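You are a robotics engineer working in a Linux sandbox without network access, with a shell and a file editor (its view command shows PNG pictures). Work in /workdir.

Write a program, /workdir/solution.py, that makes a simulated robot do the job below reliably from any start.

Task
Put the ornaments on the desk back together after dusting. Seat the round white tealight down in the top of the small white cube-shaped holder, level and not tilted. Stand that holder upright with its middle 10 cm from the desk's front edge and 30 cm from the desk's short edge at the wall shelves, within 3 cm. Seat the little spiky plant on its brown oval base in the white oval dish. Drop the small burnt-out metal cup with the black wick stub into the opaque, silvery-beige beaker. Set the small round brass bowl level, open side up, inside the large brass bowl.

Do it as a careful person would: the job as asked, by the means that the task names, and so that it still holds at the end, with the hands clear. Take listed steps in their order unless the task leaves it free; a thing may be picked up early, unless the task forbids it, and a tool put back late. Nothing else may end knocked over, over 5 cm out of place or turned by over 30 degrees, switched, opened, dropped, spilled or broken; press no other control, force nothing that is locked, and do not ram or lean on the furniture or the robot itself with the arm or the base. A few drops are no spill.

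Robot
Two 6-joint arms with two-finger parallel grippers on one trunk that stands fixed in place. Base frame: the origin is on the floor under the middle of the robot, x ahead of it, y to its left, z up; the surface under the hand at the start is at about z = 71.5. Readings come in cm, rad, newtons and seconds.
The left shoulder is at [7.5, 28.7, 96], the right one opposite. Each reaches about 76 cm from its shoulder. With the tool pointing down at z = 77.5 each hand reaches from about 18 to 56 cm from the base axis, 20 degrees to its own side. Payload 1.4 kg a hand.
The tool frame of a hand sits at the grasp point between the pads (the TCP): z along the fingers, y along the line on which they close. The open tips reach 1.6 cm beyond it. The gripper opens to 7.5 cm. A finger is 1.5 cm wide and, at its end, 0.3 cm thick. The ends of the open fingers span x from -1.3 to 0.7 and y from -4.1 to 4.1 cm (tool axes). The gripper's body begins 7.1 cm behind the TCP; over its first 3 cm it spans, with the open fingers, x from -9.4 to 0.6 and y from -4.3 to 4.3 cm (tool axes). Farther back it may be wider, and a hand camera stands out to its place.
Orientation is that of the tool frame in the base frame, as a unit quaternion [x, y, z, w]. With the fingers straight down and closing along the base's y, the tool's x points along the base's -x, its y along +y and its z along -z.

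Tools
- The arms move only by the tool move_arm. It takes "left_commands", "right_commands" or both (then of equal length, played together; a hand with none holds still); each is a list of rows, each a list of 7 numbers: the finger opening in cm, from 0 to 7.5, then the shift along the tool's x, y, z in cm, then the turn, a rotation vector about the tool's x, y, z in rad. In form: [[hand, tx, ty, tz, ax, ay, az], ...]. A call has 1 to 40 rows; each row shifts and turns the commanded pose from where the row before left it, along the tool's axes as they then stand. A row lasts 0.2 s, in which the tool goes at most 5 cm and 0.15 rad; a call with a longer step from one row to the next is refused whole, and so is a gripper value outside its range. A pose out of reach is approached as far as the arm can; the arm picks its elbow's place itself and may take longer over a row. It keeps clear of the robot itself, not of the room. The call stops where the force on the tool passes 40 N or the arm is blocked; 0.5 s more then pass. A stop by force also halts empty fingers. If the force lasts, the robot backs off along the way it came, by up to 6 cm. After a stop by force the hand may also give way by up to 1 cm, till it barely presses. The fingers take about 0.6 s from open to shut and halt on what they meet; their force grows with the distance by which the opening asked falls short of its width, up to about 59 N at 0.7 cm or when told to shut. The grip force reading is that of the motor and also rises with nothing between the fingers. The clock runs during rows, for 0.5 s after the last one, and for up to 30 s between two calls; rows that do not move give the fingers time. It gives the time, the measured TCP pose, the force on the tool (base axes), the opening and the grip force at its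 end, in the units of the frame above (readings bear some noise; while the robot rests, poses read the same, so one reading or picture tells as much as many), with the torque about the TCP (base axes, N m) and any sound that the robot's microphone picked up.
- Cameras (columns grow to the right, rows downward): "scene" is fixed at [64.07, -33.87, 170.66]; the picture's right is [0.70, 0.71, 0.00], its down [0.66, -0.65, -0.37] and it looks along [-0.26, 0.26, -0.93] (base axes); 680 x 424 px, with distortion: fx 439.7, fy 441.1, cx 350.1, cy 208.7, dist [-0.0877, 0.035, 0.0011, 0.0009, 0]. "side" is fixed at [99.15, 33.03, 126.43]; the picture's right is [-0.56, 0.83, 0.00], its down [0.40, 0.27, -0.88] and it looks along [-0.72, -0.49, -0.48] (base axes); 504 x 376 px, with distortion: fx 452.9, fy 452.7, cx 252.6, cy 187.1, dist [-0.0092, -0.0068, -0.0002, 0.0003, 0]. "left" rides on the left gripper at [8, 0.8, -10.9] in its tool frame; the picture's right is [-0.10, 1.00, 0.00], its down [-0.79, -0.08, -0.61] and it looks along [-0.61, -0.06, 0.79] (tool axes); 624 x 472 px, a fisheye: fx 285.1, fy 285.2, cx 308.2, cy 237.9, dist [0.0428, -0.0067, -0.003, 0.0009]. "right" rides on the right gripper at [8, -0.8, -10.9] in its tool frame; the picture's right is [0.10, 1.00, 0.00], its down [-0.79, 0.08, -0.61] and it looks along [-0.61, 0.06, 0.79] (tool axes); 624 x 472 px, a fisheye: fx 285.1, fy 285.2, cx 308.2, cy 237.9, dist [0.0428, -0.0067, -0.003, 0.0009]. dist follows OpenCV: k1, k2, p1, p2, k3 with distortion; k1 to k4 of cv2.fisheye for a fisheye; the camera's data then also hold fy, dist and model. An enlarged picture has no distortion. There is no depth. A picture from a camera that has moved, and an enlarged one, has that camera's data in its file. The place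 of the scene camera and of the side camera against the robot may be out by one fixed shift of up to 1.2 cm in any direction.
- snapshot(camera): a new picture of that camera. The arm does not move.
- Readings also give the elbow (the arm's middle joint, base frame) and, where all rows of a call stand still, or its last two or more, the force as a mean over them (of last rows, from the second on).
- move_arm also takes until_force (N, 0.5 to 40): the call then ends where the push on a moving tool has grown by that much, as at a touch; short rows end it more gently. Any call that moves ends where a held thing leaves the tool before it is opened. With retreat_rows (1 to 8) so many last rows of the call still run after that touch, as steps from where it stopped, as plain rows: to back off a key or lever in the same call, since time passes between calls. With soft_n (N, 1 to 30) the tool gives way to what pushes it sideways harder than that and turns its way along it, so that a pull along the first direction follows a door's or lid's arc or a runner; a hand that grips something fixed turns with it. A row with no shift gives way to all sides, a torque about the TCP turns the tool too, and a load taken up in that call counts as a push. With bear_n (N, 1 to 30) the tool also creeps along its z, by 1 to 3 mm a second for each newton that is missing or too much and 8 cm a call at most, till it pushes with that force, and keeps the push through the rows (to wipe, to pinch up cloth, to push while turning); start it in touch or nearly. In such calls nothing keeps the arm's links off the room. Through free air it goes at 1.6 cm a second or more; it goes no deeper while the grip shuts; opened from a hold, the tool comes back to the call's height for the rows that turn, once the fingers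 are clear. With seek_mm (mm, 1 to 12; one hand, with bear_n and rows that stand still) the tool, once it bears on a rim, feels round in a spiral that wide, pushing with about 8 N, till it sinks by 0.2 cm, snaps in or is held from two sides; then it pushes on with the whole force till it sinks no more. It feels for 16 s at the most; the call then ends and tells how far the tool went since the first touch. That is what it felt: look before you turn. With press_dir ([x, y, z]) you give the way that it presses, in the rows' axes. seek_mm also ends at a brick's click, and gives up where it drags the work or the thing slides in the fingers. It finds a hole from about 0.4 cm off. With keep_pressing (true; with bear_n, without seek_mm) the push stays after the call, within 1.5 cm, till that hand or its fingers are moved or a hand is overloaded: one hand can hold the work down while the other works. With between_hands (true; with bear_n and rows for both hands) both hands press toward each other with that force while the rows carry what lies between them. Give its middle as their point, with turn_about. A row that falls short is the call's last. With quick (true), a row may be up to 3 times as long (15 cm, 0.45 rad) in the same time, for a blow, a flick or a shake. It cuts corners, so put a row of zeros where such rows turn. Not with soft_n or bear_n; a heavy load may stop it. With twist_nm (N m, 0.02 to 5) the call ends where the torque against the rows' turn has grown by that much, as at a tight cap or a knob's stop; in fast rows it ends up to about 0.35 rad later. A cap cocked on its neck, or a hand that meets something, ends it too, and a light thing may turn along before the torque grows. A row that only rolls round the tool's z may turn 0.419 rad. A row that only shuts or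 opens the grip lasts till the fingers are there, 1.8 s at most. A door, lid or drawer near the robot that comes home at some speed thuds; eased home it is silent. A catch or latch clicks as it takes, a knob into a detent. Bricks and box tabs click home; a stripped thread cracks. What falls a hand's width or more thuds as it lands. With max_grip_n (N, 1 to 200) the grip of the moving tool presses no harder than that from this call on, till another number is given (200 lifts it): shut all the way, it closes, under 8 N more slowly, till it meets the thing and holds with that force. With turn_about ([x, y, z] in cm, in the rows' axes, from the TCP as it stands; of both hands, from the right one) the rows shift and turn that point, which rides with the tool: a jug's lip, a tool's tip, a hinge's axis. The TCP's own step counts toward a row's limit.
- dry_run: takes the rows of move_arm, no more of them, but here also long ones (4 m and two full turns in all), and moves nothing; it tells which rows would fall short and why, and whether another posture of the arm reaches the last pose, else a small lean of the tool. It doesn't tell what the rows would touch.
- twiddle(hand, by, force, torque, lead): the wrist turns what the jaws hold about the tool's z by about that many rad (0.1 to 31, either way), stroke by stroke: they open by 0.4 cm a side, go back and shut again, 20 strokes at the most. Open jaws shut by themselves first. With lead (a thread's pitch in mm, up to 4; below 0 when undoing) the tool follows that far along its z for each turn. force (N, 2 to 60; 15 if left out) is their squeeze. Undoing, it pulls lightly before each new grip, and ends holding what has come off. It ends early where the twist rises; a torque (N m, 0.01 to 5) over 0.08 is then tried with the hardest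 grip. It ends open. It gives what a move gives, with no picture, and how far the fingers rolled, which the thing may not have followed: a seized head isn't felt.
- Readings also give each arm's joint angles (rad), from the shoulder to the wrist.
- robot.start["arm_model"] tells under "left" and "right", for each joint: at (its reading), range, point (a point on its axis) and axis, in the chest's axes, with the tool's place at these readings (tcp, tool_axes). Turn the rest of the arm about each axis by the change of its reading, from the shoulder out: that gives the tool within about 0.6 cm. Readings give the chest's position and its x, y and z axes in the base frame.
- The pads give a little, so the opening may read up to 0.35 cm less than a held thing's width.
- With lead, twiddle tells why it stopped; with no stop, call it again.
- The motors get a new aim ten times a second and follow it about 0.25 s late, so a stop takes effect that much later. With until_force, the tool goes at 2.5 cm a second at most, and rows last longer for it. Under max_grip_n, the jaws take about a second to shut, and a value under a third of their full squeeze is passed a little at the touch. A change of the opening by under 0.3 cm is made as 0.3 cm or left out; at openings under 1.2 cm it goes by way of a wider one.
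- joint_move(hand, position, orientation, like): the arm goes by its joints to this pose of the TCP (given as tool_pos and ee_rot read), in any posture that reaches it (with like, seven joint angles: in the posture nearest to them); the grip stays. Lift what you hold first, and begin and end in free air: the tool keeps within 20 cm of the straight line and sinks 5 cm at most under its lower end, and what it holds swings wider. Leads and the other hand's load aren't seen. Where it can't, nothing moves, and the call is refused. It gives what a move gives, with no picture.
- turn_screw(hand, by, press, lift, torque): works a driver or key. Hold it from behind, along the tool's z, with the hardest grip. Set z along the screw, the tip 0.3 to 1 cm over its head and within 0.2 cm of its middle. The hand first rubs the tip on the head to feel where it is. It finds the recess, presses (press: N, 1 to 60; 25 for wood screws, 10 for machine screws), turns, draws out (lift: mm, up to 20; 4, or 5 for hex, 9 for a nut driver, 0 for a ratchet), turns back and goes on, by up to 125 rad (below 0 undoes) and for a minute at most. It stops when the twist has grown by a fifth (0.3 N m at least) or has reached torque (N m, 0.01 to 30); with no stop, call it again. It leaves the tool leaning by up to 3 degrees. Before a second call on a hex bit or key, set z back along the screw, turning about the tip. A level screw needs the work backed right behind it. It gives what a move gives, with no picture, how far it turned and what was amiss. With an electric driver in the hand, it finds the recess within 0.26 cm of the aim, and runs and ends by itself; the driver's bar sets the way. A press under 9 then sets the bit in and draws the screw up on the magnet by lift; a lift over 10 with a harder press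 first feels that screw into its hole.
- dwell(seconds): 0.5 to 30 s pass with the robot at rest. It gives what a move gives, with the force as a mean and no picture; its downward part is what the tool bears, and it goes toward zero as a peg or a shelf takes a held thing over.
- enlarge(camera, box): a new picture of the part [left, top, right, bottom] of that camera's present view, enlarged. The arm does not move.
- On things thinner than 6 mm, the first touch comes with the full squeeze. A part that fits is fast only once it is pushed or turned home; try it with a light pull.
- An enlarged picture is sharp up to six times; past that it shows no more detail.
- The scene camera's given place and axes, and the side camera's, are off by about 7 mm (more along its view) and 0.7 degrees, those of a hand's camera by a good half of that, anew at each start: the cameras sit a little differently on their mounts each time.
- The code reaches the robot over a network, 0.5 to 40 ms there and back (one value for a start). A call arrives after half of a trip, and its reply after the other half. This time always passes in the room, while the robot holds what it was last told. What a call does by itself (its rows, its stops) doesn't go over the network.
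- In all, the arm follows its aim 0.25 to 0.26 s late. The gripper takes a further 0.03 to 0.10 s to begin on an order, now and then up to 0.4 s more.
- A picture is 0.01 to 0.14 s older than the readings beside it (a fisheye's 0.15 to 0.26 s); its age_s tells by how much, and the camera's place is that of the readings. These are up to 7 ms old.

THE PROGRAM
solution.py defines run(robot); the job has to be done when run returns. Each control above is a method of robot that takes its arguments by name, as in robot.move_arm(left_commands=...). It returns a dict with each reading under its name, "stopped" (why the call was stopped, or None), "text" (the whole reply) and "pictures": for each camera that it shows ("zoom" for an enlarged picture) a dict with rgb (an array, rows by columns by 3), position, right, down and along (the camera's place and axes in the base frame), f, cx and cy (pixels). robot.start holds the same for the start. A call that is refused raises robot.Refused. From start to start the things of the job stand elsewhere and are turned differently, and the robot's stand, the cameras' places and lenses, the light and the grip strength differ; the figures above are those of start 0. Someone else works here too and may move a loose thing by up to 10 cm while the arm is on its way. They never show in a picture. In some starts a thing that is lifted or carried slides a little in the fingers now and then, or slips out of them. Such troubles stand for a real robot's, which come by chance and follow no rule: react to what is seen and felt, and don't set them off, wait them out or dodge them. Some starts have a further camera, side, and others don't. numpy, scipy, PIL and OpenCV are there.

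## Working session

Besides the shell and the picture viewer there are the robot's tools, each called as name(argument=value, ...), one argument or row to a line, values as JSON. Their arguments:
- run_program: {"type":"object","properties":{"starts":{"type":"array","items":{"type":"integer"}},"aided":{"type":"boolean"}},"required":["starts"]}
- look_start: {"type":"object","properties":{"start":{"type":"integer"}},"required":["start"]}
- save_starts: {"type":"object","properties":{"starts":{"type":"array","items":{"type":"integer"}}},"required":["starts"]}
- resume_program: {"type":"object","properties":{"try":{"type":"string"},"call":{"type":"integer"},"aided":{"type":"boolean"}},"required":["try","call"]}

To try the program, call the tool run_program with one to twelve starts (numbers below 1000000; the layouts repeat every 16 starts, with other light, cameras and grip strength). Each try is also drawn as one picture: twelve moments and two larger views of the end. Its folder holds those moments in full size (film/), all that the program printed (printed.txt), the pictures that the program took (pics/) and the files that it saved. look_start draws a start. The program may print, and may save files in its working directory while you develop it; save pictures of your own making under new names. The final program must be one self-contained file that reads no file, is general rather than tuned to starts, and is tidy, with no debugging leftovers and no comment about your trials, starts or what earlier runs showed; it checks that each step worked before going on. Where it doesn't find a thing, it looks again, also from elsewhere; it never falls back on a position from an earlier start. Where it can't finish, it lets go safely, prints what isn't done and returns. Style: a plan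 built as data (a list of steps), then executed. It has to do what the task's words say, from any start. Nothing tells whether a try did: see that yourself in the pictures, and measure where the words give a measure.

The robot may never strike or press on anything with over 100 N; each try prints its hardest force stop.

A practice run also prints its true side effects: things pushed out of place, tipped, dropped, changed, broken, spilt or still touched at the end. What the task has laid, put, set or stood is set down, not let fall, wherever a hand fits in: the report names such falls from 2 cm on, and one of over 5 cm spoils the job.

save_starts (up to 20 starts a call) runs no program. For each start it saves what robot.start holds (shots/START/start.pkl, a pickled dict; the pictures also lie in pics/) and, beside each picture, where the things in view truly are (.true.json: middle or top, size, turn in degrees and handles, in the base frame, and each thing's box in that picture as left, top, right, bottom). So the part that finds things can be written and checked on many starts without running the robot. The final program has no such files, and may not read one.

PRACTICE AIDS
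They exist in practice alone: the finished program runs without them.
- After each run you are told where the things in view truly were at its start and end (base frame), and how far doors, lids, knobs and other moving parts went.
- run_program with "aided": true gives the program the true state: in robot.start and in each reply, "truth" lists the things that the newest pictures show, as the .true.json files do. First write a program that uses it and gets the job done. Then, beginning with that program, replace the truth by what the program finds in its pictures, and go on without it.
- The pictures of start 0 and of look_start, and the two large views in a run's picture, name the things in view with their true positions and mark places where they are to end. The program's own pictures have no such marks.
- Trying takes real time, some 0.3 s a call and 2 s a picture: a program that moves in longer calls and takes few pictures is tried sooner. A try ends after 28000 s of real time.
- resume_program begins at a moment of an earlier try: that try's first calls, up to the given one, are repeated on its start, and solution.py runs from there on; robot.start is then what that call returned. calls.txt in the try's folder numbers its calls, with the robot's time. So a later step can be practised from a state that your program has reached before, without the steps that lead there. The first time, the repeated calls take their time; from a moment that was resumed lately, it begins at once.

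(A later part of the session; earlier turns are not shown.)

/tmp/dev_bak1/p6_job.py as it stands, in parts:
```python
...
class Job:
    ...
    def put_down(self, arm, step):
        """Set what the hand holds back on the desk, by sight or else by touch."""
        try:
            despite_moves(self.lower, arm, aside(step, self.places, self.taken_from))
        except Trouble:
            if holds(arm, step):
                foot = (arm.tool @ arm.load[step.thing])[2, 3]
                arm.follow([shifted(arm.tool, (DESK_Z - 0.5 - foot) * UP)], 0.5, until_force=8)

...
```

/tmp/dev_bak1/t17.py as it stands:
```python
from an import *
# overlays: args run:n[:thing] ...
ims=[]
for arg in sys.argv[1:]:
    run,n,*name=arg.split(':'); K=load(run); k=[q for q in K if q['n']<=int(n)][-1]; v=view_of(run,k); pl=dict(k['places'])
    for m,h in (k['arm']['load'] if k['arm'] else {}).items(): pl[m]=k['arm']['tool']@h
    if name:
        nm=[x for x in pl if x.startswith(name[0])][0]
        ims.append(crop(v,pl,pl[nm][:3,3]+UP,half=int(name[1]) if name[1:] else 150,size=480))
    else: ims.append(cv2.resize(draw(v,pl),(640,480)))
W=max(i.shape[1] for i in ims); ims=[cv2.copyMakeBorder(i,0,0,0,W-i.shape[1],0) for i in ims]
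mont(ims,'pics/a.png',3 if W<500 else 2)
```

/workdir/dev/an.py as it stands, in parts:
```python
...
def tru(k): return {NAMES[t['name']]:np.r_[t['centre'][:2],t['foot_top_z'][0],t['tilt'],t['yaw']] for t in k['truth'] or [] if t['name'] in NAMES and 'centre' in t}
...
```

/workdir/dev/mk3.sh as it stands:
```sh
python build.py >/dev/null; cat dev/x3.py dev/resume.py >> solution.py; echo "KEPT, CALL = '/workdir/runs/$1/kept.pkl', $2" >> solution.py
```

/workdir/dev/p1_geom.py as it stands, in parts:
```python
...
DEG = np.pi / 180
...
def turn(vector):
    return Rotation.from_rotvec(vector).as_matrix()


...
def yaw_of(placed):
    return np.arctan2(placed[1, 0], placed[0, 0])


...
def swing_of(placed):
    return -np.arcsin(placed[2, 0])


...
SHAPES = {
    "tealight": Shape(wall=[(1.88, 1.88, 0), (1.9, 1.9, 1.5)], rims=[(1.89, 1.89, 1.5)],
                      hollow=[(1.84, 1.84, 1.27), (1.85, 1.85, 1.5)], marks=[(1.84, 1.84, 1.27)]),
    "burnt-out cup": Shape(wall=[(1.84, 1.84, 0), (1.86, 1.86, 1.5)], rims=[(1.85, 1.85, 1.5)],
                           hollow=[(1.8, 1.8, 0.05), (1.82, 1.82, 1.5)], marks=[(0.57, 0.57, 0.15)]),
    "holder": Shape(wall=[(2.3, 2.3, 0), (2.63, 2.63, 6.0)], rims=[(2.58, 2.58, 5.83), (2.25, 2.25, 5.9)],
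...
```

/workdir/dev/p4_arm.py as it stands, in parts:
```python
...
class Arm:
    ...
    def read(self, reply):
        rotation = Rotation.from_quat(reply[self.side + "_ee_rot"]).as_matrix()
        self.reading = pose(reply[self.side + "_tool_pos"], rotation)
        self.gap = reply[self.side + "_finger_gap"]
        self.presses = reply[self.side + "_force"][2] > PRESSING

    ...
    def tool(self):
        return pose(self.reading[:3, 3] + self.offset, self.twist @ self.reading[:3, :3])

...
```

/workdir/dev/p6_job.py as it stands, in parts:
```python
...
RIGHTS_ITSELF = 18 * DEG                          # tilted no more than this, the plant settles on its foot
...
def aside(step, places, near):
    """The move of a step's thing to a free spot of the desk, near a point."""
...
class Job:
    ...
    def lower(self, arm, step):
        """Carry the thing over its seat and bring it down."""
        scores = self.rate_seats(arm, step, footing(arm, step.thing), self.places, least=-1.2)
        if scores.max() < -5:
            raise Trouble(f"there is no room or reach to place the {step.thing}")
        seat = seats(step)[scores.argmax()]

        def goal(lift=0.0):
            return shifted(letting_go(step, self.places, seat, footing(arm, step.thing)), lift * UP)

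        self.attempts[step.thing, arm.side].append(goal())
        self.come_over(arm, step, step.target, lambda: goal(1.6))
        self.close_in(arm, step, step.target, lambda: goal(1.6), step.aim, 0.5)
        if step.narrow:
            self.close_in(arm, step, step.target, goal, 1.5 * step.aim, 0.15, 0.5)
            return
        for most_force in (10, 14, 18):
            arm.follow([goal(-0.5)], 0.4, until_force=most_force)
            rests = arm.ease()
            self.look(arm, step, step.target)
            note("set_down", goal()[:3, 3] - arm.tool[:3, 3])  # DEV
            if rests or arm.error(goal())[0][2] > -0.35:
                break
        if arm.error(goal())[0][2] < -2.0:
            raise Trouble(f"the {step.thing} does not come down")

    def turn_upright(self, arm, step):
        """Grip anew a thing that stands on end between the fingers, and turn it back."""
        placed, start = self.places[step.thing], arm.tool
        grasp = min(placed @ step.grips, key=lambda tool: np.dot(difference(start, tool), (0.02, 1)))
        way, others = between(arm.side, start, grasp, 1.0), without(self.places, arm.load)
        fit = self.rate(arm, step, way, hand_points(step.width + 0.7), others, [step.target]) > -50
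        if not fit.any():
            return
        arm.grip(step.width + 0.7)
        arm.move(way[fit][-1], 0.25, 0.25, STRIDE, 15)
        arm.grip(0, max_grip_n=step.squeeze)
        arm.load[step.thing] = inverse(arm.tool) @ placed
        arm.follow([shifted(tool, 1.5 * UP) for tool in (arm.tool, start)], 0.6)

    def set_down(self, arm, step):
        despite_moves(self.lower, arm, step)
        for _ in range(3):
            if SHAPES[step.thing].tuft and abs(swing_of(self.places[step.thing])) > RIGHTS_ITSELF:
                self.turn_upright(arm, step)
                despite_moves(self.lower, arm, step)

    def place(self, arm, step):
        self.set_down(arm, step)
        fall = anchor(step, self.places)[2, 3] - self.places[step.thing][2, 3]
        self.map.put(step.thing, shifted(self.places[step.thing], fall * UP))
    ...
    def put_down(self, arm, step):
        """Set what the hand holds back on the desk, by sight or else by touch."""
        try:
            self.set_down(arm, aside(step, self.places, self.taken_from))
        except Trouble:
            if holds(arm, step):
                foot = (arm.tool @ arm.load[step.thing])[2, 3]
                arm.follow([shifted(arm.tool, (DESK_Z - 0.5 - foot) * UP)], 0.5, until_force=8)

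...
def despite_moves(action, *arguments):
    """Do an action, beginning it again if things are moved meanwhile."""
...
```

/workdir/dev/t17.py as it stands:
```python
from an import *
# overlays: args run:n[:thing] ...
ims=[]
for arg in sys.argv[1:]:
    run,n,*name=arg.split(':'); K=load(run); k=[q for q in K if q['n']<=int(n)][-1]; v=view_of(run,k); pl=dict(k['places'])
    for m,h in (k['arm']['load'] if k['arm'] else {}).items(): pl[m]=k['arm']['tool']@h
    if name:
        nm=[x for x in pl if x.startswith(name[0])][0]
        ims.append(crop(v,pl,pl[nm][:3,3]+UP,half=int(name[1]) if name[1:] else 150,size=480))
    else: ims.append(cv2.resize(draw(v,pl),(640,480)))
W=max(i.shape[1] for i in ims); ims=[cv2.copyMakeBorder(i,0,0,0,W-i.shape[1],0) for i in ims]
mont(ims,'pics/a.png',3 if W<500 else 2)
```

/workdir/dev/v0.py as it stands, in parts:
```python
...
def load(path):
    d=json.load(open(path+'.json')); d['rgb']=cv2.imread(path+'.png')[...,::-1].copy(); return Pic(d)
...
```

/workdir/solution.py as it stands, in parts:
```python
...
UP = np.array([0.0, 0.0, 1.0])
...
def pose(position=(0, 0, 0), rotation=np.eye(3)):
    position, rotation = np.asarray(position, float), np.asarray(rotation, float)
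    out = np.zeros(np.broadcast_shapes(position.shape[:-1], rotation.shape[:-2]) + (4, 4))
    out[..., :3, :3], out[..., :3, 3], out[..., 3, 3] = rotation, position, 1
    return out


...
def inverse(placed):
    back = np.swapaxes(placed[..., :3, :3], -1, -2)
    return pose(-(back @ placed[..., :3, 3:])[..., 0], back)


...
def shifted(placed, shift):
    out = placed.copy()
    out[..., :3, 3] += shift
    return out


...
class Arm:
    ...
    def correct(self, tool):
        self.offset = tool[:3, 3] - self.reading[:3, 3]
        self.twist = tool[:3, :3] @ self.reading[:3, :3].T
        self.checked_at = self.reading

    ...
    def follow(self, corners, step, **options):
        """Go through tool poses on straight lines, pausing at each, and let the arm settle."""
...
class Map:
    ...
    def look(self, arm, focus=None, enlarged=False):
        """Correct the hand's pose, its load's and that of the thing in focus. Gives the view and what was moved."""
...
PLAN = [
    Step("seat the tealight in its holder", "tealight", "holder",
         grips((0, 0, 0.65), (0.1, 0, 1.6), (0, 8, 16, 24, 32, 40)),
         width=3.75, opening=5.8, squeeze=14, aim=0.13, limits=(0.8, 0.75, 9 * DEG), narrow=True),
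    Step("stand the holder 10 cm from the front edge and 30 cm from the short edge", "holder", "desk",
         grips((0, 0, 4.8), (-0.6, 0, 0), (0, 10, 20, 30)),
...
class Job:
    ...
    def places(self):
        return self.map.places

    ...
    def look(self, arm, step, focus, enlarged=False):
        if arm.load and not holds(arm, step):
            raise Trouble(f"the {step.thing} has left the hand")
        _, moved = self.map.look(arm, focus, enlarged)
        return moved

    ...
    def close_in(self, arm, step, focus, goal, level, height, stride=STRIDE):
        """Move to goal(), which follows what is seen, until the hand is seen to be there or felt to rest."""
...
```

```bash
cd /workdir && cat dev/resume.py build.py; cat > dev/x4.py <<'E'

def _run(robot):
    job = Job(robot); k = [k for k in pickle.load(open(KEPT, "rb")) if k["n"] == CALL][0]
    step = PLAN[2]; job.step = step; m = job.map; m.places = dict(k["places"]); m.last_seen = dict(m.places)
    m.contents = {"tealight": inverse(m.places["holder"]) @ m.places["tealight"]}
    a = k["arm"]; arm = [x for x in job.arms if x.side == a["side"]][0]
    arm.mount = a["mount"]; arm.seen_mounts = [(0.8, a["mount"])]; arm.correct(a["tool"])
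    def tell(tag):
        t = [t for t in robot.snapshot(camera=arm.side)["truth"] if t["name"] == "air plant"][0]
        print(tag, t["centre"], t["tilt"], t["yaw"], "gap", arm.gap)
    for squeeze, dx, dz in TESTS:
        job.look(arm, step, "plant")
        grip = inverse(job.places["plant"]) @ arm.tool if squeeze == TESTS[0][0] and (dx, dz) == TESTS[0][1:] else grip
        goal = lambda: job.places["plant"] @ pose([dx, 0, dz]) @ grip
        job.close_in(arm, step, "plant", goal, 0.3, 0.3)
        arm.grip(0, max_grip_n=squeeze)
        arm.follow([shifted(arm.tool, 3 * UP)], 0.6); tell(f"{squeeze} {dx} {dz}")
        arm.follow([shifted(arm.tool, 1 * UP), arm.tool], 1.0); tell("   ")
        arm.follow([goal()], 0.6); arm.grip(7.5); tell("   down")
E
cat > dev/mk4.sh <<'E'
python build.py >/dev/null; cat dev/x4.py dev/resume.py >> solution.py; echo "KEPT, CALL, TESTS = '/workdir/runs/$1/kept.pkl', $2, $3" >> solution.py
E
bash dev/mk4.sh 031_start91 121 "[(59,0,0),(45,0,0),(28,0,0)]"
```

```text
_inner = _run
def _run(robot):
    start = dict(robot.dwell(seconds=0.5)); start["pictures"] = {}
    for c in ("scene", "left", "right"): start["pictures"].update(robot.snapshot(camera=c)["pictures"])
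    robot.start = start
    _inner(robot)
import glob,sys
src="\n\n".join(open(f).read().rstrip("\n")+"\n" for f in sorted(glob.glob('/workdir/dev/p[0-9]_*.py')))
if sys.argv[1:]==['final']:
    src="".join(l for l in src.splitlines(True) if "# DEV" not in l).rstrip("\n")+"\n"
else: src+=open('/workdir/dev/harness.py').read()
compile(src,'solution.py','exec'); open('/workdir/solution.py','w').write(src); print(len(src.splitlines()),'lines')
```

resume_program(
  try="031_start91",
  call=121,
  aided=true,
)

```text
start 91: the program ran to its end; ended at 241 s after 41 calls; force stops 0; side effects: none; picture: runs/032_start91/film.png
truly, at the start (base frame, cm): tealight middle [37.7, 6.6, 72.3], turned 36.0 degrees; tealight holder top [39.4, -0.9, 75.3], turned 63.0 degrees; tealight holder middle [39.4, -0.9, 74.5], turned 63.0 degrees; air plant middle [38.1, 30.1, 77.2], turned -115.0 degrees; white dish top [55.0, 20.0, 72.1], turned -90.0 degrees; spent tealight middle [36.1, -9.3, 72.3], turned 79.0 degrees; candle glass middle [50.1, -4.0, 76.2], turned 91.0 degrees; small metal bowl middle [42.5, -24.0, 74.2], turned -90.0 degrees; metal bowl top [63.0, -24.0, 71.9], turned -90.0 degrees; oval dish middle [55.0, 20.0, 74.3], turned -90.0 degrees; large metal bowl middle [63.0, -24.0, 75.2], turned -90.0 degrees
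truly, at the end (base frame, cm): tealight middle [44.4, 9.5, 76.1], turned -115.0 degrees; tealight holder top [44.4, 9.4, 75.3], turned 120.0 degrees; tealight holder middle [44.4, 9.4, 74.5], turned 120.0 degrees; desk top [76.5, -35.0, 71.5], turned -90.0 degrees; air plant middle [38.0, 29.1, 77.6], turned -116.0 degrees; white dish top [55.0, 20.0, 72.1], turned -90.0 degrees; spent tealight middle [36.1, -9.3, 72.3], turned 79.0 degrees; candle glass middle [50.1, -4.0, 76.2], turned 91.0 degrees; small metal bowl middle [42.5, -24.0, 74.2], turned -90.0 degrees; metal bowl top [63.0, -24.0, 71.9], turned -90.0 degrees; oval dish middle [55.0, 20.0, 74.3], turned -90.0 degrees; dumbbell middle [73.0, 30.0, 74.1], turned -6.0 degrees; dumbbell middle [74.0, 20.0, 74.1], turned 5.0 degrees; massage ball middle [71.0, 7.0, 75.2], turned -90.0 degrees; ball tray middle [71.0, 3.0, 73.0], turned -90.0 degrees; timer dial middle [45.4, -76.6, 75.9], turned to 0.0 degrees (shut 0.0, open 270.0)
truly, parts that move: timer dial turns from 0 (shut) to 270 (open) degrees: 0 at the start, 0 to 0 on the way, 0 at the end
59 0 0 [37.7, 29.5, 78.2] 45 -121.0 gap 5.57
    [38.0, 29.5, 78.9] 46 -120.0 gap 5.57
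   down [37.7, 29.4, 77.6] 49 -117.0 gap 7.49
45 0 0 [37.5, 29.1, 80.3] 49 -117.0 gap 5.14
    [38.0, 29.2, 81.1] 49 -116.0 gap 5.14
   down [38.2, 29.2, 77.6] 49 -116.0 gap 7.49
28 0 0 [37.6, 29.0, 79.6] 48 -117.0 gap 5.16
    [37.9, 29.1, 80.5] 49 -116.0 gap 5.16
   down [38.0, 29.1, 77.6] 49 -116.0 gap 7.46
```

```bash
cd /workdir && cat > dev/x4.py <<'E'

def _run(robot):
    job = Job(robot); k = [k for k in pickle.load(open(KEPT, "rb")) if k["n"] == CALL][0]
    step = PLAN[2]; job.step = step; m = job.map; m.places = dict(k["places"]); m.last_seen = dict(m.places)
    m.contents = {"tealight": inverse(m.places["holder"]) @ m.places["tealight"]}
    a = k["arm"]; arm = [x for x in job.arms if x.side == a["side"]][0]
    arm.mount = a["mount"]; arm.seen_mounts = [(0.8, a["mount"])]; arm.correct(a["tool"])
    def tell():
        t = [t for t in robot.snapshot(camera=arm.side)["truth"] if t["name"] == "air plant"][0]
        return t["centre"][2], t["tilt"]
    grip = inverse(job.places["plant"]) @ arm.tool
    for squeeze, dx, dz, yaw in TESTS:
        job.look(arm, step, "plant")
        goal = lambda: job.places["plant"] @ pose([dx, 0, dz], turn(yaw * DEG * UP)) @ grip
        job.close_in(arm, step, "plant", goal, 0.3, 0.3)
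        arm.grip(0, max_grip_n=squeeze); out = []; low = arm.tool; gap = arm.gap
        for i in range(4):
            arm.follow([shifted(arm.tool, 1.0 * UP)], 0.6); out.append((round(arm.tool[2, 3] - low[2, 3], 1), *tell()))
            if out[-1][2] > 10: break
        arm.follow([shifted(low, -0.3 * UP)], 0.6); arm.grip(7.5); print(squeeze, dx, dz, yaw, gap, [tuple(map(float, o)) for o in out], tell())
E
bash dev/mk4.sh 031_start91 121 "[(28,0,0,0),(28,0,0,0),(28,1.0,0,0),(28,-1,0,0),(28,0,0.7,0),(28,0,-0.7,0),(28,0,0,8),(28,0,0,-8),(59,0,0,0),(12,0,0,0)]"
```

```text
(no output)
```

resume_program(
  try="031_start91",
  call=121,
  aided=true,
)

```text
start 91: the program ran to its end; ended at 231 s after 39 calls; force stops 0; side effects: none; picture: runs/033_start91/film.png
truly, at the start (base frame, cm): tealight middle [37.7, 6.6, 72.3], turned 36.0 degrees; tealight holder top [39.4, -0.9, 75.3], turned 63.0 degrees; tealight holder middle [39.4, -0.9, 74.5], turned 63.0 degrees; air plant middle [38.1, 30.1, 77.2], turned -115.0 degrees; white dish top [55.0, 20.0, 72.1], turned -90.0 degrees; spent tealight middle [36.1, -9.3, 72.3], turned 79.0 degrees; candle glass middle [50.1, -4.0, 76.2], turned 91.0 degrees; small metal bowl middle [42.5, -24.0, 74.2], turned -90.0 degrees; metal bowl top [63.0, -24.0, 71.9], turned -90.0 degrees; oval dish middle [55.0, 20.0, 74.3], turned -90.0 degrees; large metal bowl middle [63.0, -24.0, 75.2], turned -90.0 degrees
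truly, at the end (base frame, cm): tealight middle [44.4, 9.5, 76.1], turned -115.0 degrees; tealight holder top [44.4, 9.4, 75.3], turned 120.0 degrees; tealight holder middle [44.4, 9.4, 74.5], turned 120.0 degrees; desk top [76.5, -35.0, 71.5], turned -90.0 degrees; air plant middle [40.6, 30.3, 77.2], turned -120.0 degrees; white dish top [55.0, 20.0, 72.1], turned -90.0 degrees; spent tealight middle [36.1, -9.3, 72.3], turned 79.0 degrees; candle glass middle [50.1, -4.0, 76.2], turned 91.0 degrees; small metal bowl middle [42.5, -24.0, 74.2], turned -90.0 degrees; metal bowl top [63.0, -24.0, 71.9], turned -90.0 degrees; oval dish middle [55.0, 20.0, 74.3], turned -90.0 degrees; dumbbell middle [73.0, 30.0, 74.1], turned -6.0 degrees; dumbbell middle [74.0, 20.0, 74.1], turned 5.0 degrees; massage ball middle [71.0, 7.0, 75.2], turned -90.0 degrees; ball tray middle [71.0, 3.0, 73.0], turned -90.0 degrees; timer dial middle [45.4, -76.6, 75.9], turned to 0.0 degrees (shut 0.0, open 270.0)
truly, parts that move: timer dial turns from 0 (shut) to 270 (open) degrees: 0 at the start, 0 to 0 on the way, 0 at the end
28 0 0 0 5.54 [(0.2, 77.3, 1.0), (0.9, 78.1, 1.0), (2.0, 79.2, 1.0), (3.0, 80.2, 1.0)] (77.2, 0)
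28 0 0 0 5.54 [(0.5, 77.7, 1.0), (1.5, 78.8, 1.0), (2.4, 79.7, 1.0), (3.6, 80.8, 1.0)] (77.2, 0)
^^^^
  File "solution.py", line 1307, in look
    moved = [name for name, backed in supports.items() if self.check(view, name, backed, name == focus)]
                                                          ~~~~~~~~~~^^^^^^^^^^^^^^^^^^^^^^^^^^^^^^^^^^^
  File "solution.py", line 1295, in check
    raise Trouble(f"the {name} is not where it was")
<run_path>.Trouble: the plant is not where it was
```

```bash
cd /workdir && python - <<'E'
import sys; sys.path.insert(0,'dev')
from an import *
import re
for d in sorted(glob.glob('runs/*_start*')):
    if not os.path.exists(d+'/log.txt') or not os.path.exists(d+'/kept.pkl'): continue
    L=open(d+'/log.txt').read().splitlines()
    ev=[l for l in L if ('INJECT' in l) or ('TROUBLE' in l and ('left the' in l))]
    if not ev: continue
    try: K=load(os.path.basename(d))
    except Exception as e: continue
    for l in ev:
        n=int(l.split()[0][1:])
        held=[k for k in K if k['n']<=n and k['arm'] and k['arm']['load']]
        if not held: 
            continue
        name=list(held[-1]['arm']['load'])[0]
        if 'INJECT' in l: continue
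        inj=any('INJECT' in x and abs(int(x.split()[0][1:])-n)<=1 for x in ev)
        after=[tru(k).get(name) for k in K if k['n']>n and name in tru(k)]
        print(d[5:],n,'inj' if inj else 'NAT',name,'before',tru(held[-1]).get(name),'after',after[0] if after else None)
E
```

```text
008_start5 33 NAT tealight before [45.7 10.8 73.2  1.  78. ] after [43.4  4.2 71.5  0.  91. ]
010_start35 171 NAT small bowl before [ 34.6 -23.4  72.6   3.  -86. ] after [ 34.1 -21.   71.5   0.  162. ]
010_start35 193 NAT small bowl before [ 33.8 -21.6  72.5   4.  162. ] after [ 34.  -24.9  71.5   0.  120. ]
013_start35 200 NAT small bowl before [ 34.2 -23.5  72.2   4.  -87. ] after [  33.6  -16.8   71.5    0.  -105. ]
016_start51 40 inj tealight before [  31.8    4.2   73.3    2.  -149. ] after [ 34.1   3.8  71.5   0.  141. ]
016_start51 120 inj holder before [ 36.4  -4.2  72.6   2.  -97. ] after [ 38.1   5.6  71.5   0.  -55. ]
016_start51 197 inj holder before [ 39.   10.4  71.5   1.  150. ] after [ 39.   10.4  71.5   0.  150. ]
016_start51 276 inj plant before [ 49.7  19.9  72.1   1.  -89. ] after [ 49.8  19.9  72.1   0.  -90. ]
016_start51 359 inj small bowl before [ 34.8 -23.3  72.1   5.  -81. ] after [ 56.9 -24.   71.9   0.  -41. ]
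016_start57 112 inj holder before [33.8 -6.1 72.4  3.  98. ] after [37.9  0.7 71.5  0.  84. ]
016_start57 185 inj plant before [35.4 15.  73.7  1.  36. ] after [ 52.    6.1  69.8  77.  -13. ]
016_start57 460 inj plant before [35.4 15.  73.7  1.  36. ] after [ 52.    6.1  69.8  77.  -13. ]
016_start58 32 inj tealight before [36.2  9.7 73.5  1.  54. ] after [ 33.8  -4.6  71.5   0.  164. ]
016_start58 135 inj holder before [  30.8  -10.8   72.6    2.  -174. ] after [  32.3   -5.    71.5    0.  -142. ]
016_start58 218 inj plant before [  32.3   29.1   73.8    1.  -110. ] after [  29.    69.8   -1.7   77.  -132. ]
016_start58 407 inj burnt-out cup before [  38.6  -14.3   73.5    1.  -150. ] after [ 48.6  -1.1  72.3   0.  -61. ]
016_start58 456 inj small bowl before [ 35.1 -34.2  71.9   5.   85. ] after [ 44.1 -33.   69.6  18.  118. ]
016_start59 32 inj tealight before [37.   7.  73.3  2.  36. ] after [ 38.3   5.2  71.5   0.  -14. ]
016_start59 157 inj holder before [  44.4   10.4   71.5    1.  -148. ] after [  44.3   10.5   71.5    0.  -149. ]
016_start59 253 inj plant before [ 55.   20.3  72.    2.  -90. ] after [ 55.1  20.1  72.1   0.  -87. ]
016_start59 325 inj small bowl before [ 41.7 -24.4  71.4   5.  -92. ] after [  62.7  -23.7   71.9    0.  -178. ]
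016_start60 114 inj holder before [ 38.7  -8.7  71.9   1.  143. ] after [ 39.8  -1.1  71.5   0.  170. ]
016_start60 277 inj burnt-out cup before [ 30.3 -16.1  73.9   0.  163. ] after [  45.5   -5.8   71.5  180.  -121. ]
016_start60 502 inj small bowl before [ 36.8 -29.   72.    4.  -89. ] after [ 40.3 -28.   71.5   0.  -52. ]
016_start61 28 inj tealight before [ 43.2  -4.6  73.2   2.  104. ] after [ 40.3   2.   71.5   0.  118. ]
016_start61 101 inj holder before [36.6  7.  73.   1.  90. ] after [42.1  8.8 71.5  0.  73. ]
016_start61 172 inj plant before [  41.4   27.2   73.2    1.  -141. ] after [  57.4   20.8   70.7   55.  -104. ]
016_start61 342 inj burnt-out cup before [36.3 -3.1 73.5  1.  -5. ] after [35.7 -2.4 71.5  0.  -5. ]
016_start61 415 inj small bowl before [ 41.2 -24.3  71.4   5.  -91. ] after [ 45.9 -24.   71.5   0.  -65. ]
018_start79 228 NAT small bowl before [ 40.3 -22.   71.3   6.  -76. ] after [ 24.4 -59.   -4.4  44.  -55. ]
031_start91 143 NAT plant before [ 55.4  19.   70.4  46.  -81. ] after [  56.2   18.7   70.    58.  -134. ]
```

```bash
cd /workdir && python - <<'E'
import sys; sys.path.insert(0,'/workdir/dev'); from ed import sub
sub('p6_job.py','''            self.close_in(arm, step, step.target, goal, 1.5 * step.aim, 0.15, 0.5)
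            return
        for most_force in (10, 14, 18):
''','''            self.close_in(arm, step, step.target, goal, 1.5 * step.aim, 0.15, 0.5)
            return
        self.touch_down(arm, step, goal)
        for _ in range(3):
            if SHAPES[step.thing].tuft and abs(swing_of(self.places[step.thing])) > RIGHTS_ITSELF:
                self.turn_upright(arm, step)
                self.close_in(arm, step, step.target, lambda: goal(1.2), 2 * step.aim, 1.0)
                self.touch_down(arm, step, goal)

    def touch_down(self, arm, step, goal):
        """Lower the thing until it is felt or seen to rest."""
        for most_force in (10, 14, 18):
''')
sub('p6_job.py','''        arm.follow([shifted(tool, 1.5 * UP) for tool in (arm.tool, start)], 0.6)

    def set_down(self, arm, step):
        despite_moves(self.lower, arm, step)
        for _ in range(3):
            if SHAPES[step.thing].tuft and abs(swing_of(self.places[step.thing])) > RIGHTS_ITSELF:
                self.turn_upright(arm, step)
                despite_moves(self.lower, arm, step)

    def place(self, arm, step):
        self.set_down(arm, step)
''','''        arm.follow([shifted(tool, 1.5 * UP) for tool in (arm.tool, start)], 0.6)
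        self.look(arm, step, step.target)

    def place(self, arm, step):
        despite_moves(self.lower, arm, step)
''')
sub('p6_job.py','''            self.set_down(arm, aside(step, self.places, self.taken_from))''','''            despite_moves(self.lower, arm, aside(step, self.places, self.taken_from))''')
E
bash dev/mk3.sh 031_start91 130
```

```text
(no output)
```

resume_program(
  try="031_start91",
  call=130,
  aided=true,
)

```text
start 91: the program ran to its end; ended at 287 s after 50 calls; force stops 0; side effects: none; picture: runs/034_start91/film.png
truly, at the start (base frame, cm): tealight middle [37.7, 6.6, 72.3], turned 36.0 degrees; tealight holder top [39.4, -0.9, 75.3], turned 63.0 degrees; tealight holder middle [39.4, -0.9, 74.5], turned 63.0 degrees; air plant middle [38.1, 30.1, 77.2], turned -115.0 degrees; white dish top [55.0, 20.0, 72.1], turned -90.0 degrees; spent tealight middle [36.1, -9.3, 72.3], turned 79.0 degrees; candle glass middle [50.1, -4.0, 76.2], turned 91.0 degrees; small metal bowl middle [42.5, -24.0, 74.2], turned -90.0 degrees; metal bowl top [63.0, -24.0, 71.9], turned -90.0 degrees; oval dish middle [55.0, 20.0, 74.3], turned -90.0 degrees; large metal bowl middle [63.0, -24.0, 75.2], turned -90.0 degrees
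truly, at the end (base frame, cm): tealight middle [44.4, 9.5, 76.1], turned -115.0 degrees; tealight holder top [44.4, 9.4, 75.3], turned 120.0 degrees; tealight holder middle [44.4, 9.4, 74.5], turned 120.0 degrees; desk top [76.5, -35.0, 71.5], turned -90.0 degrees; air plant middle [55.2, 17.3, 77.8], turned -103.0 degrees; white dish top [55.0, 20.0, 72.1], turned -90.0 degrees; spent tealight middle [36.1, -9.3, 72.3], turned 79.0 degrees; candle glass middle [50.1, -4.0, 76.2], turned 91.0 degrees; small metal bowl middle [42.5, -24.0, 74.2], turned -90.0 degrees; metal bowl top [63.0, -24.0, 71.9], turned -90.0 degrees; oval dish middle [55.0, 20.0, 74.3], turned -90.0 degrees; dumbbell middle [73.0, 30.0, 74.1], turned -6.0 degrees; dumbbell middle [74.0, 20.0, 74.1], turned 5.0 degrees; massage ball middle [71.0, 7.0, 75.2], turned -90.0 degrees; ball tray middle [71.0, 3.0, 73.0], turned -90.0 degrees; massage ball middle [71.0, -1.0, 75.2], turned -90.0 degrees
truly, parts that move: timer dial turns from 0 (shut) to 270 (open) degrees: 0 at the start, 0 to 0 on the way, 0 at the end
```

```bash
cd /workdir && grep -v "locate" runs/034_start91/log.txt | sed -E 's/ gf=.*  *$//; s/load plant \[[^]]*\]/load/' | cut -c1-150 | sed -n 10,75p; python - <<'E'
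import sys; sys.path.insert(0,'dev')
from an import *
for k in load('034_start91'):
    T=tru(k); e=k['places'].get('plant')
    print(k['n'],'true',T.get('plant'),'est',None if e is None else (e[:3,3].round(1),round(swing_of(e)/DEG),round(yaw_of(e)/DEG)))
E
```

```text
#11 224s load [-3.87  0.13  3.34] yaw 7 tilt 125.6
#11 224s drift [-1.32  1.63 -0.03] [-1.12  1.17  2.5 ] tool [53.77 21.08 80.74]
   m12 l n=4 g=0.0 d=[-0.2   0.35  0.84] pos=[54.86, 19.56, 79.81] F=[-1.4, -1.1, 0.5] gap=5.54
#13 227s load [-3.87  0.13  3.34] yaw 7 tilt 125.6
#13 227s drift [-1.33  1.62 -0.01] [-1.23  1.16  2.78] tool [53.53 21.18 79.8 ]
#13 227s close_in 13 [-0.03 -0.07  0.05] 1.29
   m14 l n=9 g=0.0 d=[-0.28  0.11  2.03] pos=[54.71, 19.65, 77.51] F=[-3.7, 0.4, 1.1] gap=5.54
#15 230s load [-3.87  0.13  3.34] yaw 7 tilt 125.6
#15 230s drift [-1.35  1.64 -0.1 ] [-1.35  1.23  3.05] tool [53.36 21.29 77.41]
#15 230s set_down [ 0.23 -0.14  0.84]
   m16 l n=1 g=6.4 d=[0. 0. 0.] pos=[54.87, 19.62, 77.55] F=[-1.0, -0.1, 1.3] gap=6.43
   m17 l n=11 g=6.4 d=[-0.1   0.13  0.4 ] pos=[55.0, 19.96, 77.38] F=[-6.4, 2.4, 0.7] gap=6.43
   m18 l n=4 g=6.4 d=[0.2  0.28 0.11] pos=[54.96, 19.78, 77.31] F=[0.6, 0.4, 1.9] gap=6.43
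   m19 l n=1 g=0.0 d=[0. 0. 0.] pos=[55.0, 19.75, 77.3] F=[-0.7, -0.1, 2.2] gap=5.54
   m20 l n=19 g=0.0 d=[-0.32  0.25 -1.68] pos=[54.03, 19.56, 77.92] F=[6.0, 0.0, -1.9] gap=5.52
#21 242s load [-2.22  0.31  4.39] yaw 2 tilt 149.2
#21 242s drift [-1.35  1.67 -0.16] [-1.31  1.44  3.25] tool [52.68 21.23 77.76]
   m22 l n=5 g=0.0 d=[ 0.16 -1.23 -1.36] pos=[55.39, 19.62, 80.03] F=[-5.5, -0.6, 0.3] gap=5.52
#23 244s load [-2.22  0.31  4.39] yaw 2 tilt 149.2
#23 244s drift [-1.33  1.71  0.  ] [-1.27  1.02  3.08] tool [54.06 21.33 80.03]
#23 244s close_in 13 [-0.4   0.13 -0.86] 2.06
   m24 l n=10 g=0.0 d=[-0.57  0.31  2.5 ] pos=[55.15, 19.72, 77.84] F=[-3.3, 0.0, 1.9] gap=5.52
#25 248s load [-2.22  0.31  4.39] yaw 2 tilt 149.2
#25 248s drift [-1.33  1.68 -0.03] [-1.26  1.21  3.11] tool [53.82 21.4  77.81]
#25 248s set_down [0.02 0.09 0.14]
   m26 l n=1 g=6.4 d=[0. 0. 0.] pos=[55.13, 19.67, 77.89] F=[0.8, 0.9, 0.2] gap=6.43
   m27 l n=9 g=6.4 d=[ 0.06 -0.19  0.42] pos=[55.49, 19.97, 77.34] F=[-5.1, 1.0, 0.6] gap=6.43
   m28 l n=4 g=6.4 d=[ 0.24  0.23 -0.2 ] pos=[55.32, 19.65, 77.21] F=[2.6, 0.2, 0.6] gap=6.43
   m29 l n=4 g=6.4 d=[-0.05  0.   -0.29] pos=[55.17, 19.66, 77.23] F=[-2.3, 0.6, -0.5] gap=6.43
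   m30 l n=4 g=6.4 d=[-0.01 -0.16 -0.27] pos=[55.34, 19.61, 77.54] F=[-4.7, 1.8, -0.5] gap=6.43
   m31 l n=1 g=0.0 d=[0. 0. 0.] pos=[55.46, 19.61, 77.88] F=[-2.4, 1.4, 0.0] gap=5.52
   m32 l n=16 g=0.0 d=[-0.33  0.29 -1.45] pos=[54.69, 19.69, 78.14] F=[5.9, -1.6, -1.6] gap=5.52
#33 261s load [-1.12  0.52  4.88] yaw 0 tilt 164.6
#33 261s drift [-1.34  1.69 -0.12] [-1.37  1.31  3.28] tool [53.35 21.38 78.02]
   m34 l n=6 g=0.0 d=[-0.28 -0.91 -0.33] pos=[55.88, 20.17, 79.65] F=[-5.3, -0.2, 0.8] gap=5.5
   m35 l n=5 g=0.0 d=[-0.4   0.5   1.14] pos=[55.52, 20.24, 78.56] F=[0.6, -0.5, 0.9] gap=5.5
#36 265s load [-1.12  0.52  4.88] yaw 0 tilt 164.6
#36 265s drift [-1.3   1.69 -0.13] [-1.3   1.74  3.04] tool [54.22 21.93 78.43]
#36 265s close_in 13 [-0.14 -0.06 -0.12] 0.93
   m37 l n=8 g=0.0 d=[-0.44  0.1   1.77] pos=[55.49, 20.19, 78.12] F=[-2.7, -0.9, -0.1] gap=5.5
#38 268s load [-1.12  0.52  4.88] yaw 0 tilt 164.6
#38 268s drift [-1.3   1.76 -0.15] [-1.22  1.72  2.99] tool [54.19 21.95 77.97]
#38 268s set_down [-0.06 -0.1  -0.86]
   m39 l n=7 g=0.0 d=[-0.28  0.08  1.34] pos=[55.73, 19.95, 77.97] F=[-2.3, 0.1, 3.8] gap=5.5
#40 270s load [-1.12  0.52  4.88] yaw 0 tilt 164.6
#40 270s drift [-1.27  1.82 -0.1 ] [-1.24  1.79  3.  ] tool [54.46 21.77 77.87]
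#40 270s set_down [-0.33  0.08 -0.77]
   m41 l n=7 g=0.0 d=[-0.47  0.32  1.19] pos=[55.8, 19.79, 77.86] F=[3.6, 0.8, 7.7] gap=5.5
#42 273s load [-1.12  0.52  4.88] yaw 0 tilt 164.6
#42 273s drift [-1.25  1.82 -0.  ] [-1.37  1.82  2.9 ] tool [54.55 21.61 77.86]
#42 273s set_down [-0.42  0.23 -0.75]
   m43 l n=1 g=6.9 d=[0. 0. 0.] pos=[55.74, 19.76, 78.02] F=[0.6, 0.1, 0.9] gap=6.91
   m45 l n=13 g=6.9 d=[  3.45  -0.03 -10.97] pos=[54.52, 20.01, 85.92] F=[3.0, 0.6, -1.5] gap=6.91
   m46 l n=1 g=7.5 d=[0. 0. 0.] pos=[54.52, 20.01, 85.95] F=[-0.6, -0.2, -2.2] gap=7.49
   m47 l n=5 g=7.5 d=[ 0.61  0.03 -1.96] pos=[54.41, 19.92, 87.93] F=[0.6, 0.1, -1.6] gap=7.49
   m48 l n=12 g=7.5 d=[-5.19  2.82 -5.01] pos=[51.61, 25.77, 92.39] F=[0.1, -0.1, -1.3] gap=7.49
#49 285s find_near plant 0.61 [53.97 19.35 72.24] yaw -102 tilt 3.1
#49 285s drift [-1.02  1.93 -0.29] [-1.12  1.9   2.27] tool [50.59 27.7  92.1 ]
#50 285s drift [-1.02  1.93 -0.29] [-1.12  1.9   2.27] tool [50.59 27.7  92.1 ]
#50 285s find_near plant 0.63 [54.   19.26 72.34] yaw -102 tilt 0.8
#50 285s inspect [2.30 0.24 0.01]
#50 285s real 157.92 cpu 15.52
5 true [ 55.3  19.3  79.9   3.  -82. ] est (array([53.4, 24.1, 80.9]), 45, -83)
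7 true [ 55.   19.4  80.1   3.  -83. ] est (array([53.2, 24.2, 81. ]), 45, -84)
9 true [ 55.3  19.4  78.4   5.  -83. ] est (array([53.7, 24.2, 79.4]), 45, -82)
11 true [ 55.   19.5  75.7   5.  -83. ] est (array([53.5, 24.3, 76.8]), 45, -82)
13 true [ 54.8  19.6  74.8   5.  -83. ] est (array([53.2, 24.4, 75.8]), 45, -82)
15 true [ 54.7  19.7  72.6   4.  -82. ] est (array([52.9, 24.5, 73.5]), 45, -82)
21 true [ 54.2  19.3  71.2  21.  -76. ] est (array([52.2, 22.7, 73.1]), 23, -81)
23 true [ 55.5  19.3  73.3  21.  -76. ] est (array([53.8, 22.8, 75.4]), 22, -80)
25 true [ 55.3  19.4  71.1  22.  -76. ] est (array([53.3, 22.8, 73.1]), 22, -81)
33 true [ 54.8  17.9  71.5  13.  -94. ] est (array([52.8, 21.7, 73. ]), 8, -80)
36 true [ 55.6  18.5  71.7  21.  -97. ] est (array([53.8, 21.6, 73.4]), 0, -82)
38 true [ 55.6  18.5  71.2  21.  -97. ] est (array([53.8, 21.6, 73. ]), 0, -82)
40 true [ 55.8  18.4  71.2  22.  -96. ] est (array([54. , 21.4, 72.9]), -1, -81)
42 true [ 55.9  18.2  71.2  21.  -96. ] est (array([54.1, 21.2, 72.9]), -2, -81)
49 true [  55.2   17.3   72.1    0.  -103. ] est (array([54. , 19.4, 72.2]), 3, -102)
50 true [  55.2   17.3   72.1    0.  -103. ] est (array([54. , 19.4, 72.2]), 3, -102)
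```

```bash
cd /workdir && grep "load plant" runs/034_start91/log.txt | cut -c1-170; cat dev/t45.py; python dev/t17.py 034_start91:7:plant 034_start91:15:plant 034_start91:21:plant 034_start91:25:plant 034_start91:33:plant 034_start91:42:plant
```

```text
#5 214s load plant [0.35 0.25 0.29 0.20 0.21 0.17 0.13 0.13 0.10 0.10 0.80 0.61 -0.03 -0.07 0.12 0.05 0.75 0.57 0.07 -0.02 0.06 0.19] [-3.87  0.13  3.34] yaw 7 tilt 125.6
#7 218s load plant [0.26 0.27 0.25 0.20 0.21 0.18 0.14 0.13 0.11 0.11 0.78 0.62 -0.03 -0.06 0.11 0.13 0.74 0.56 0.12 0.01 0.06 0.22] [-3.87  0.13  3.34] yaw 7 tilt 125.6
#9 221s load plant [0.22 0.31 0.28 0.25 0.17 0.18 0.16 0.13 0.11 0.09 0.80 0.62 -0.03 -0.06 0.14 0.11 0.75 0.57 0.08 0.04 0.06 0.25] [-3.87  0.13  3.34] yaw 7 tilt 125.6
#11 224s load plant [0.21 0.22 0.28 0.18 0.16 0.14 0.15 0.10 0.10 0.09 0.67 0.61 -0.05 -0.08 -0.03 0.11 0.62 0.46 0.04 -0.04 -0.02 0.13] [-3.87  0.13  3.34] yaw 7 tilt 12
#13 227s load plant [0.24 0.24 0.20 0.17 0.15 0.15 0.11 0.10 0.09 0.07 0.65 0.52 -0.05 -0.07 -0.04 0.10 0.59 0.47 0.03 -0.10 -0.02 0.07] [-3.87  0.13  3.34] yaw 7 tilt 12
#15 230s load plant [0.23 0.20 0.17 0.18 0.24 0.17 0.07 -0.04 -0.02 -0.05 0.64 0.50 -0.05 -0.06 0.04 0.09 0.55 0.44 0.07 -0.05 0.02 0.07] [-3.87  0.13  3.34] yaw 7 tilt 1
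#21 242s load plant [0.11 0.05 0.04 0.11 0.15 0.14 0.12 0.11 0.13 0.45 0.15 0.03 0.01 -0.01 -0.06 0.41 0.14 -0.00 -0.01 -0.11 -0.10] [-2.22  0.31  4.39] yaw 2 tilt 149.2
#23 244s load plant [0.12 0.08 0.12 0.14 0.19 0.17 0.18 0.13 0.16 0.64 0.17 0.03 -0.01 -0.06 -0.05 0.45 0.12 -0.05 -0.02 -0.06 -0.11] [-2.22  0.31  4.39] yaw 2 tilt 149.2
#25 248s load plant [0.11 0.05 0.10 0.15 0.15 0.14 0.13 0.10 0.11 0.44 0.16 0.03 -0.04 -0.06 0.00 0.38 0.13 -0.05 -0.04 -0.12 -0.11] [-2.22  0.31  4.39] yaw 2 tilt 149.2
#33 261s load plant [0.55 0.48 0.46 0.41 0.38 0.34 0.32 0.39 0.13 0.30 0.23 0.18 0.13 0.16 0.10 0.30 0.16 0.09 0.06 0.10] [-1.12  0.52  4.88] yaw 0 tilt 164.6
#36 265s load plant [0.56 0.51 0.49 0.50 0.46 0.44 0.41 0.39 0.11 0.30 0.23 0.16 0.13 0.15 0.09 0.27 0.18 0.10 0.08 0.12] [-1.12  0.52  4.88] yaw 0 tilt 164.6
#38 268s load plant [0.52 0.47 0.45 0.45 0.41 0.40 0.38 0.35 0.10 0.26 0.21 0.14 0.11 0.15 0.08 0.25 0.15 0.08 0.07 0.10] [-1.12  0.52  4.88] yaw 0 tilt 164.6
#40 270s load plant [0.58 0.51 0.48 0.50 0.47 0.45 0.43 0.42 0.12 0.28 0.24 0.15 0.13 0.18 0.09 0.27 0.18 0.10 0.08 0.12] [-1.12  0.52  4.88] yaw 0 tilt 164.6
#42 273s load plant [0.57 0.53 0.52 0.52 0.51 0.48 0.47 0.47 0.04 0.24 0.19 0.15 0.13 0.19 0.01 0.19 0.20 0.10 0.12 0.13] [-1.12  0.52  4.88] yaw 0 tilt 164.6
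from an import *
class R: pass
r=R(); r.start=pickle.load(open('shots/0/start.pkl','rb')); LAST=[]
def note(*a): LAST[:]=a[2]
import an,common; common.note=note; Map.watch_load.__globals__['note']=note
for d in [d for b in sys.argv[1:] for d in sorted(glob.glob(f'runs/{b}*'))]:
    run=os.path.basename(d)
    if not os.path.exists(d+'/kept.pkl'): continue
    K=load(run); held=None; out=[]; t0=time.time()
    for i,k in enumerate(K):
        a=k['arm']
        if not(a and 'plant' in a['load']): held=None; continue
        if held is None: held=inverse(K[i-1]['arm']['tool'])@K[i-1]['places']['plant']; fam='F180' if held[0,0]>0 else 'F0'
        m=Map(r); m.places=dict(k['places']); arm=Arm.__new__(Arm); arm.mount=a['mount']; arm.load={'plant':held}
        m.watch_load(arm,view_of(run,k)); held=arm.load['plant']; t=[x for x in k['truth'] if x['name']=='air plant']
        n=len(LAST)-12
        out.append(f"{t[0]['tilt'] if t else '?'}>{swing_of(m.places['plant'])/DEG:.0f}({max(LAST[n:])-max(LAST[:n]):+.2f})")
    if out: print(run,fam,' '.join(out),round((time.time()-t0)/len(out),1),flush=True)
```

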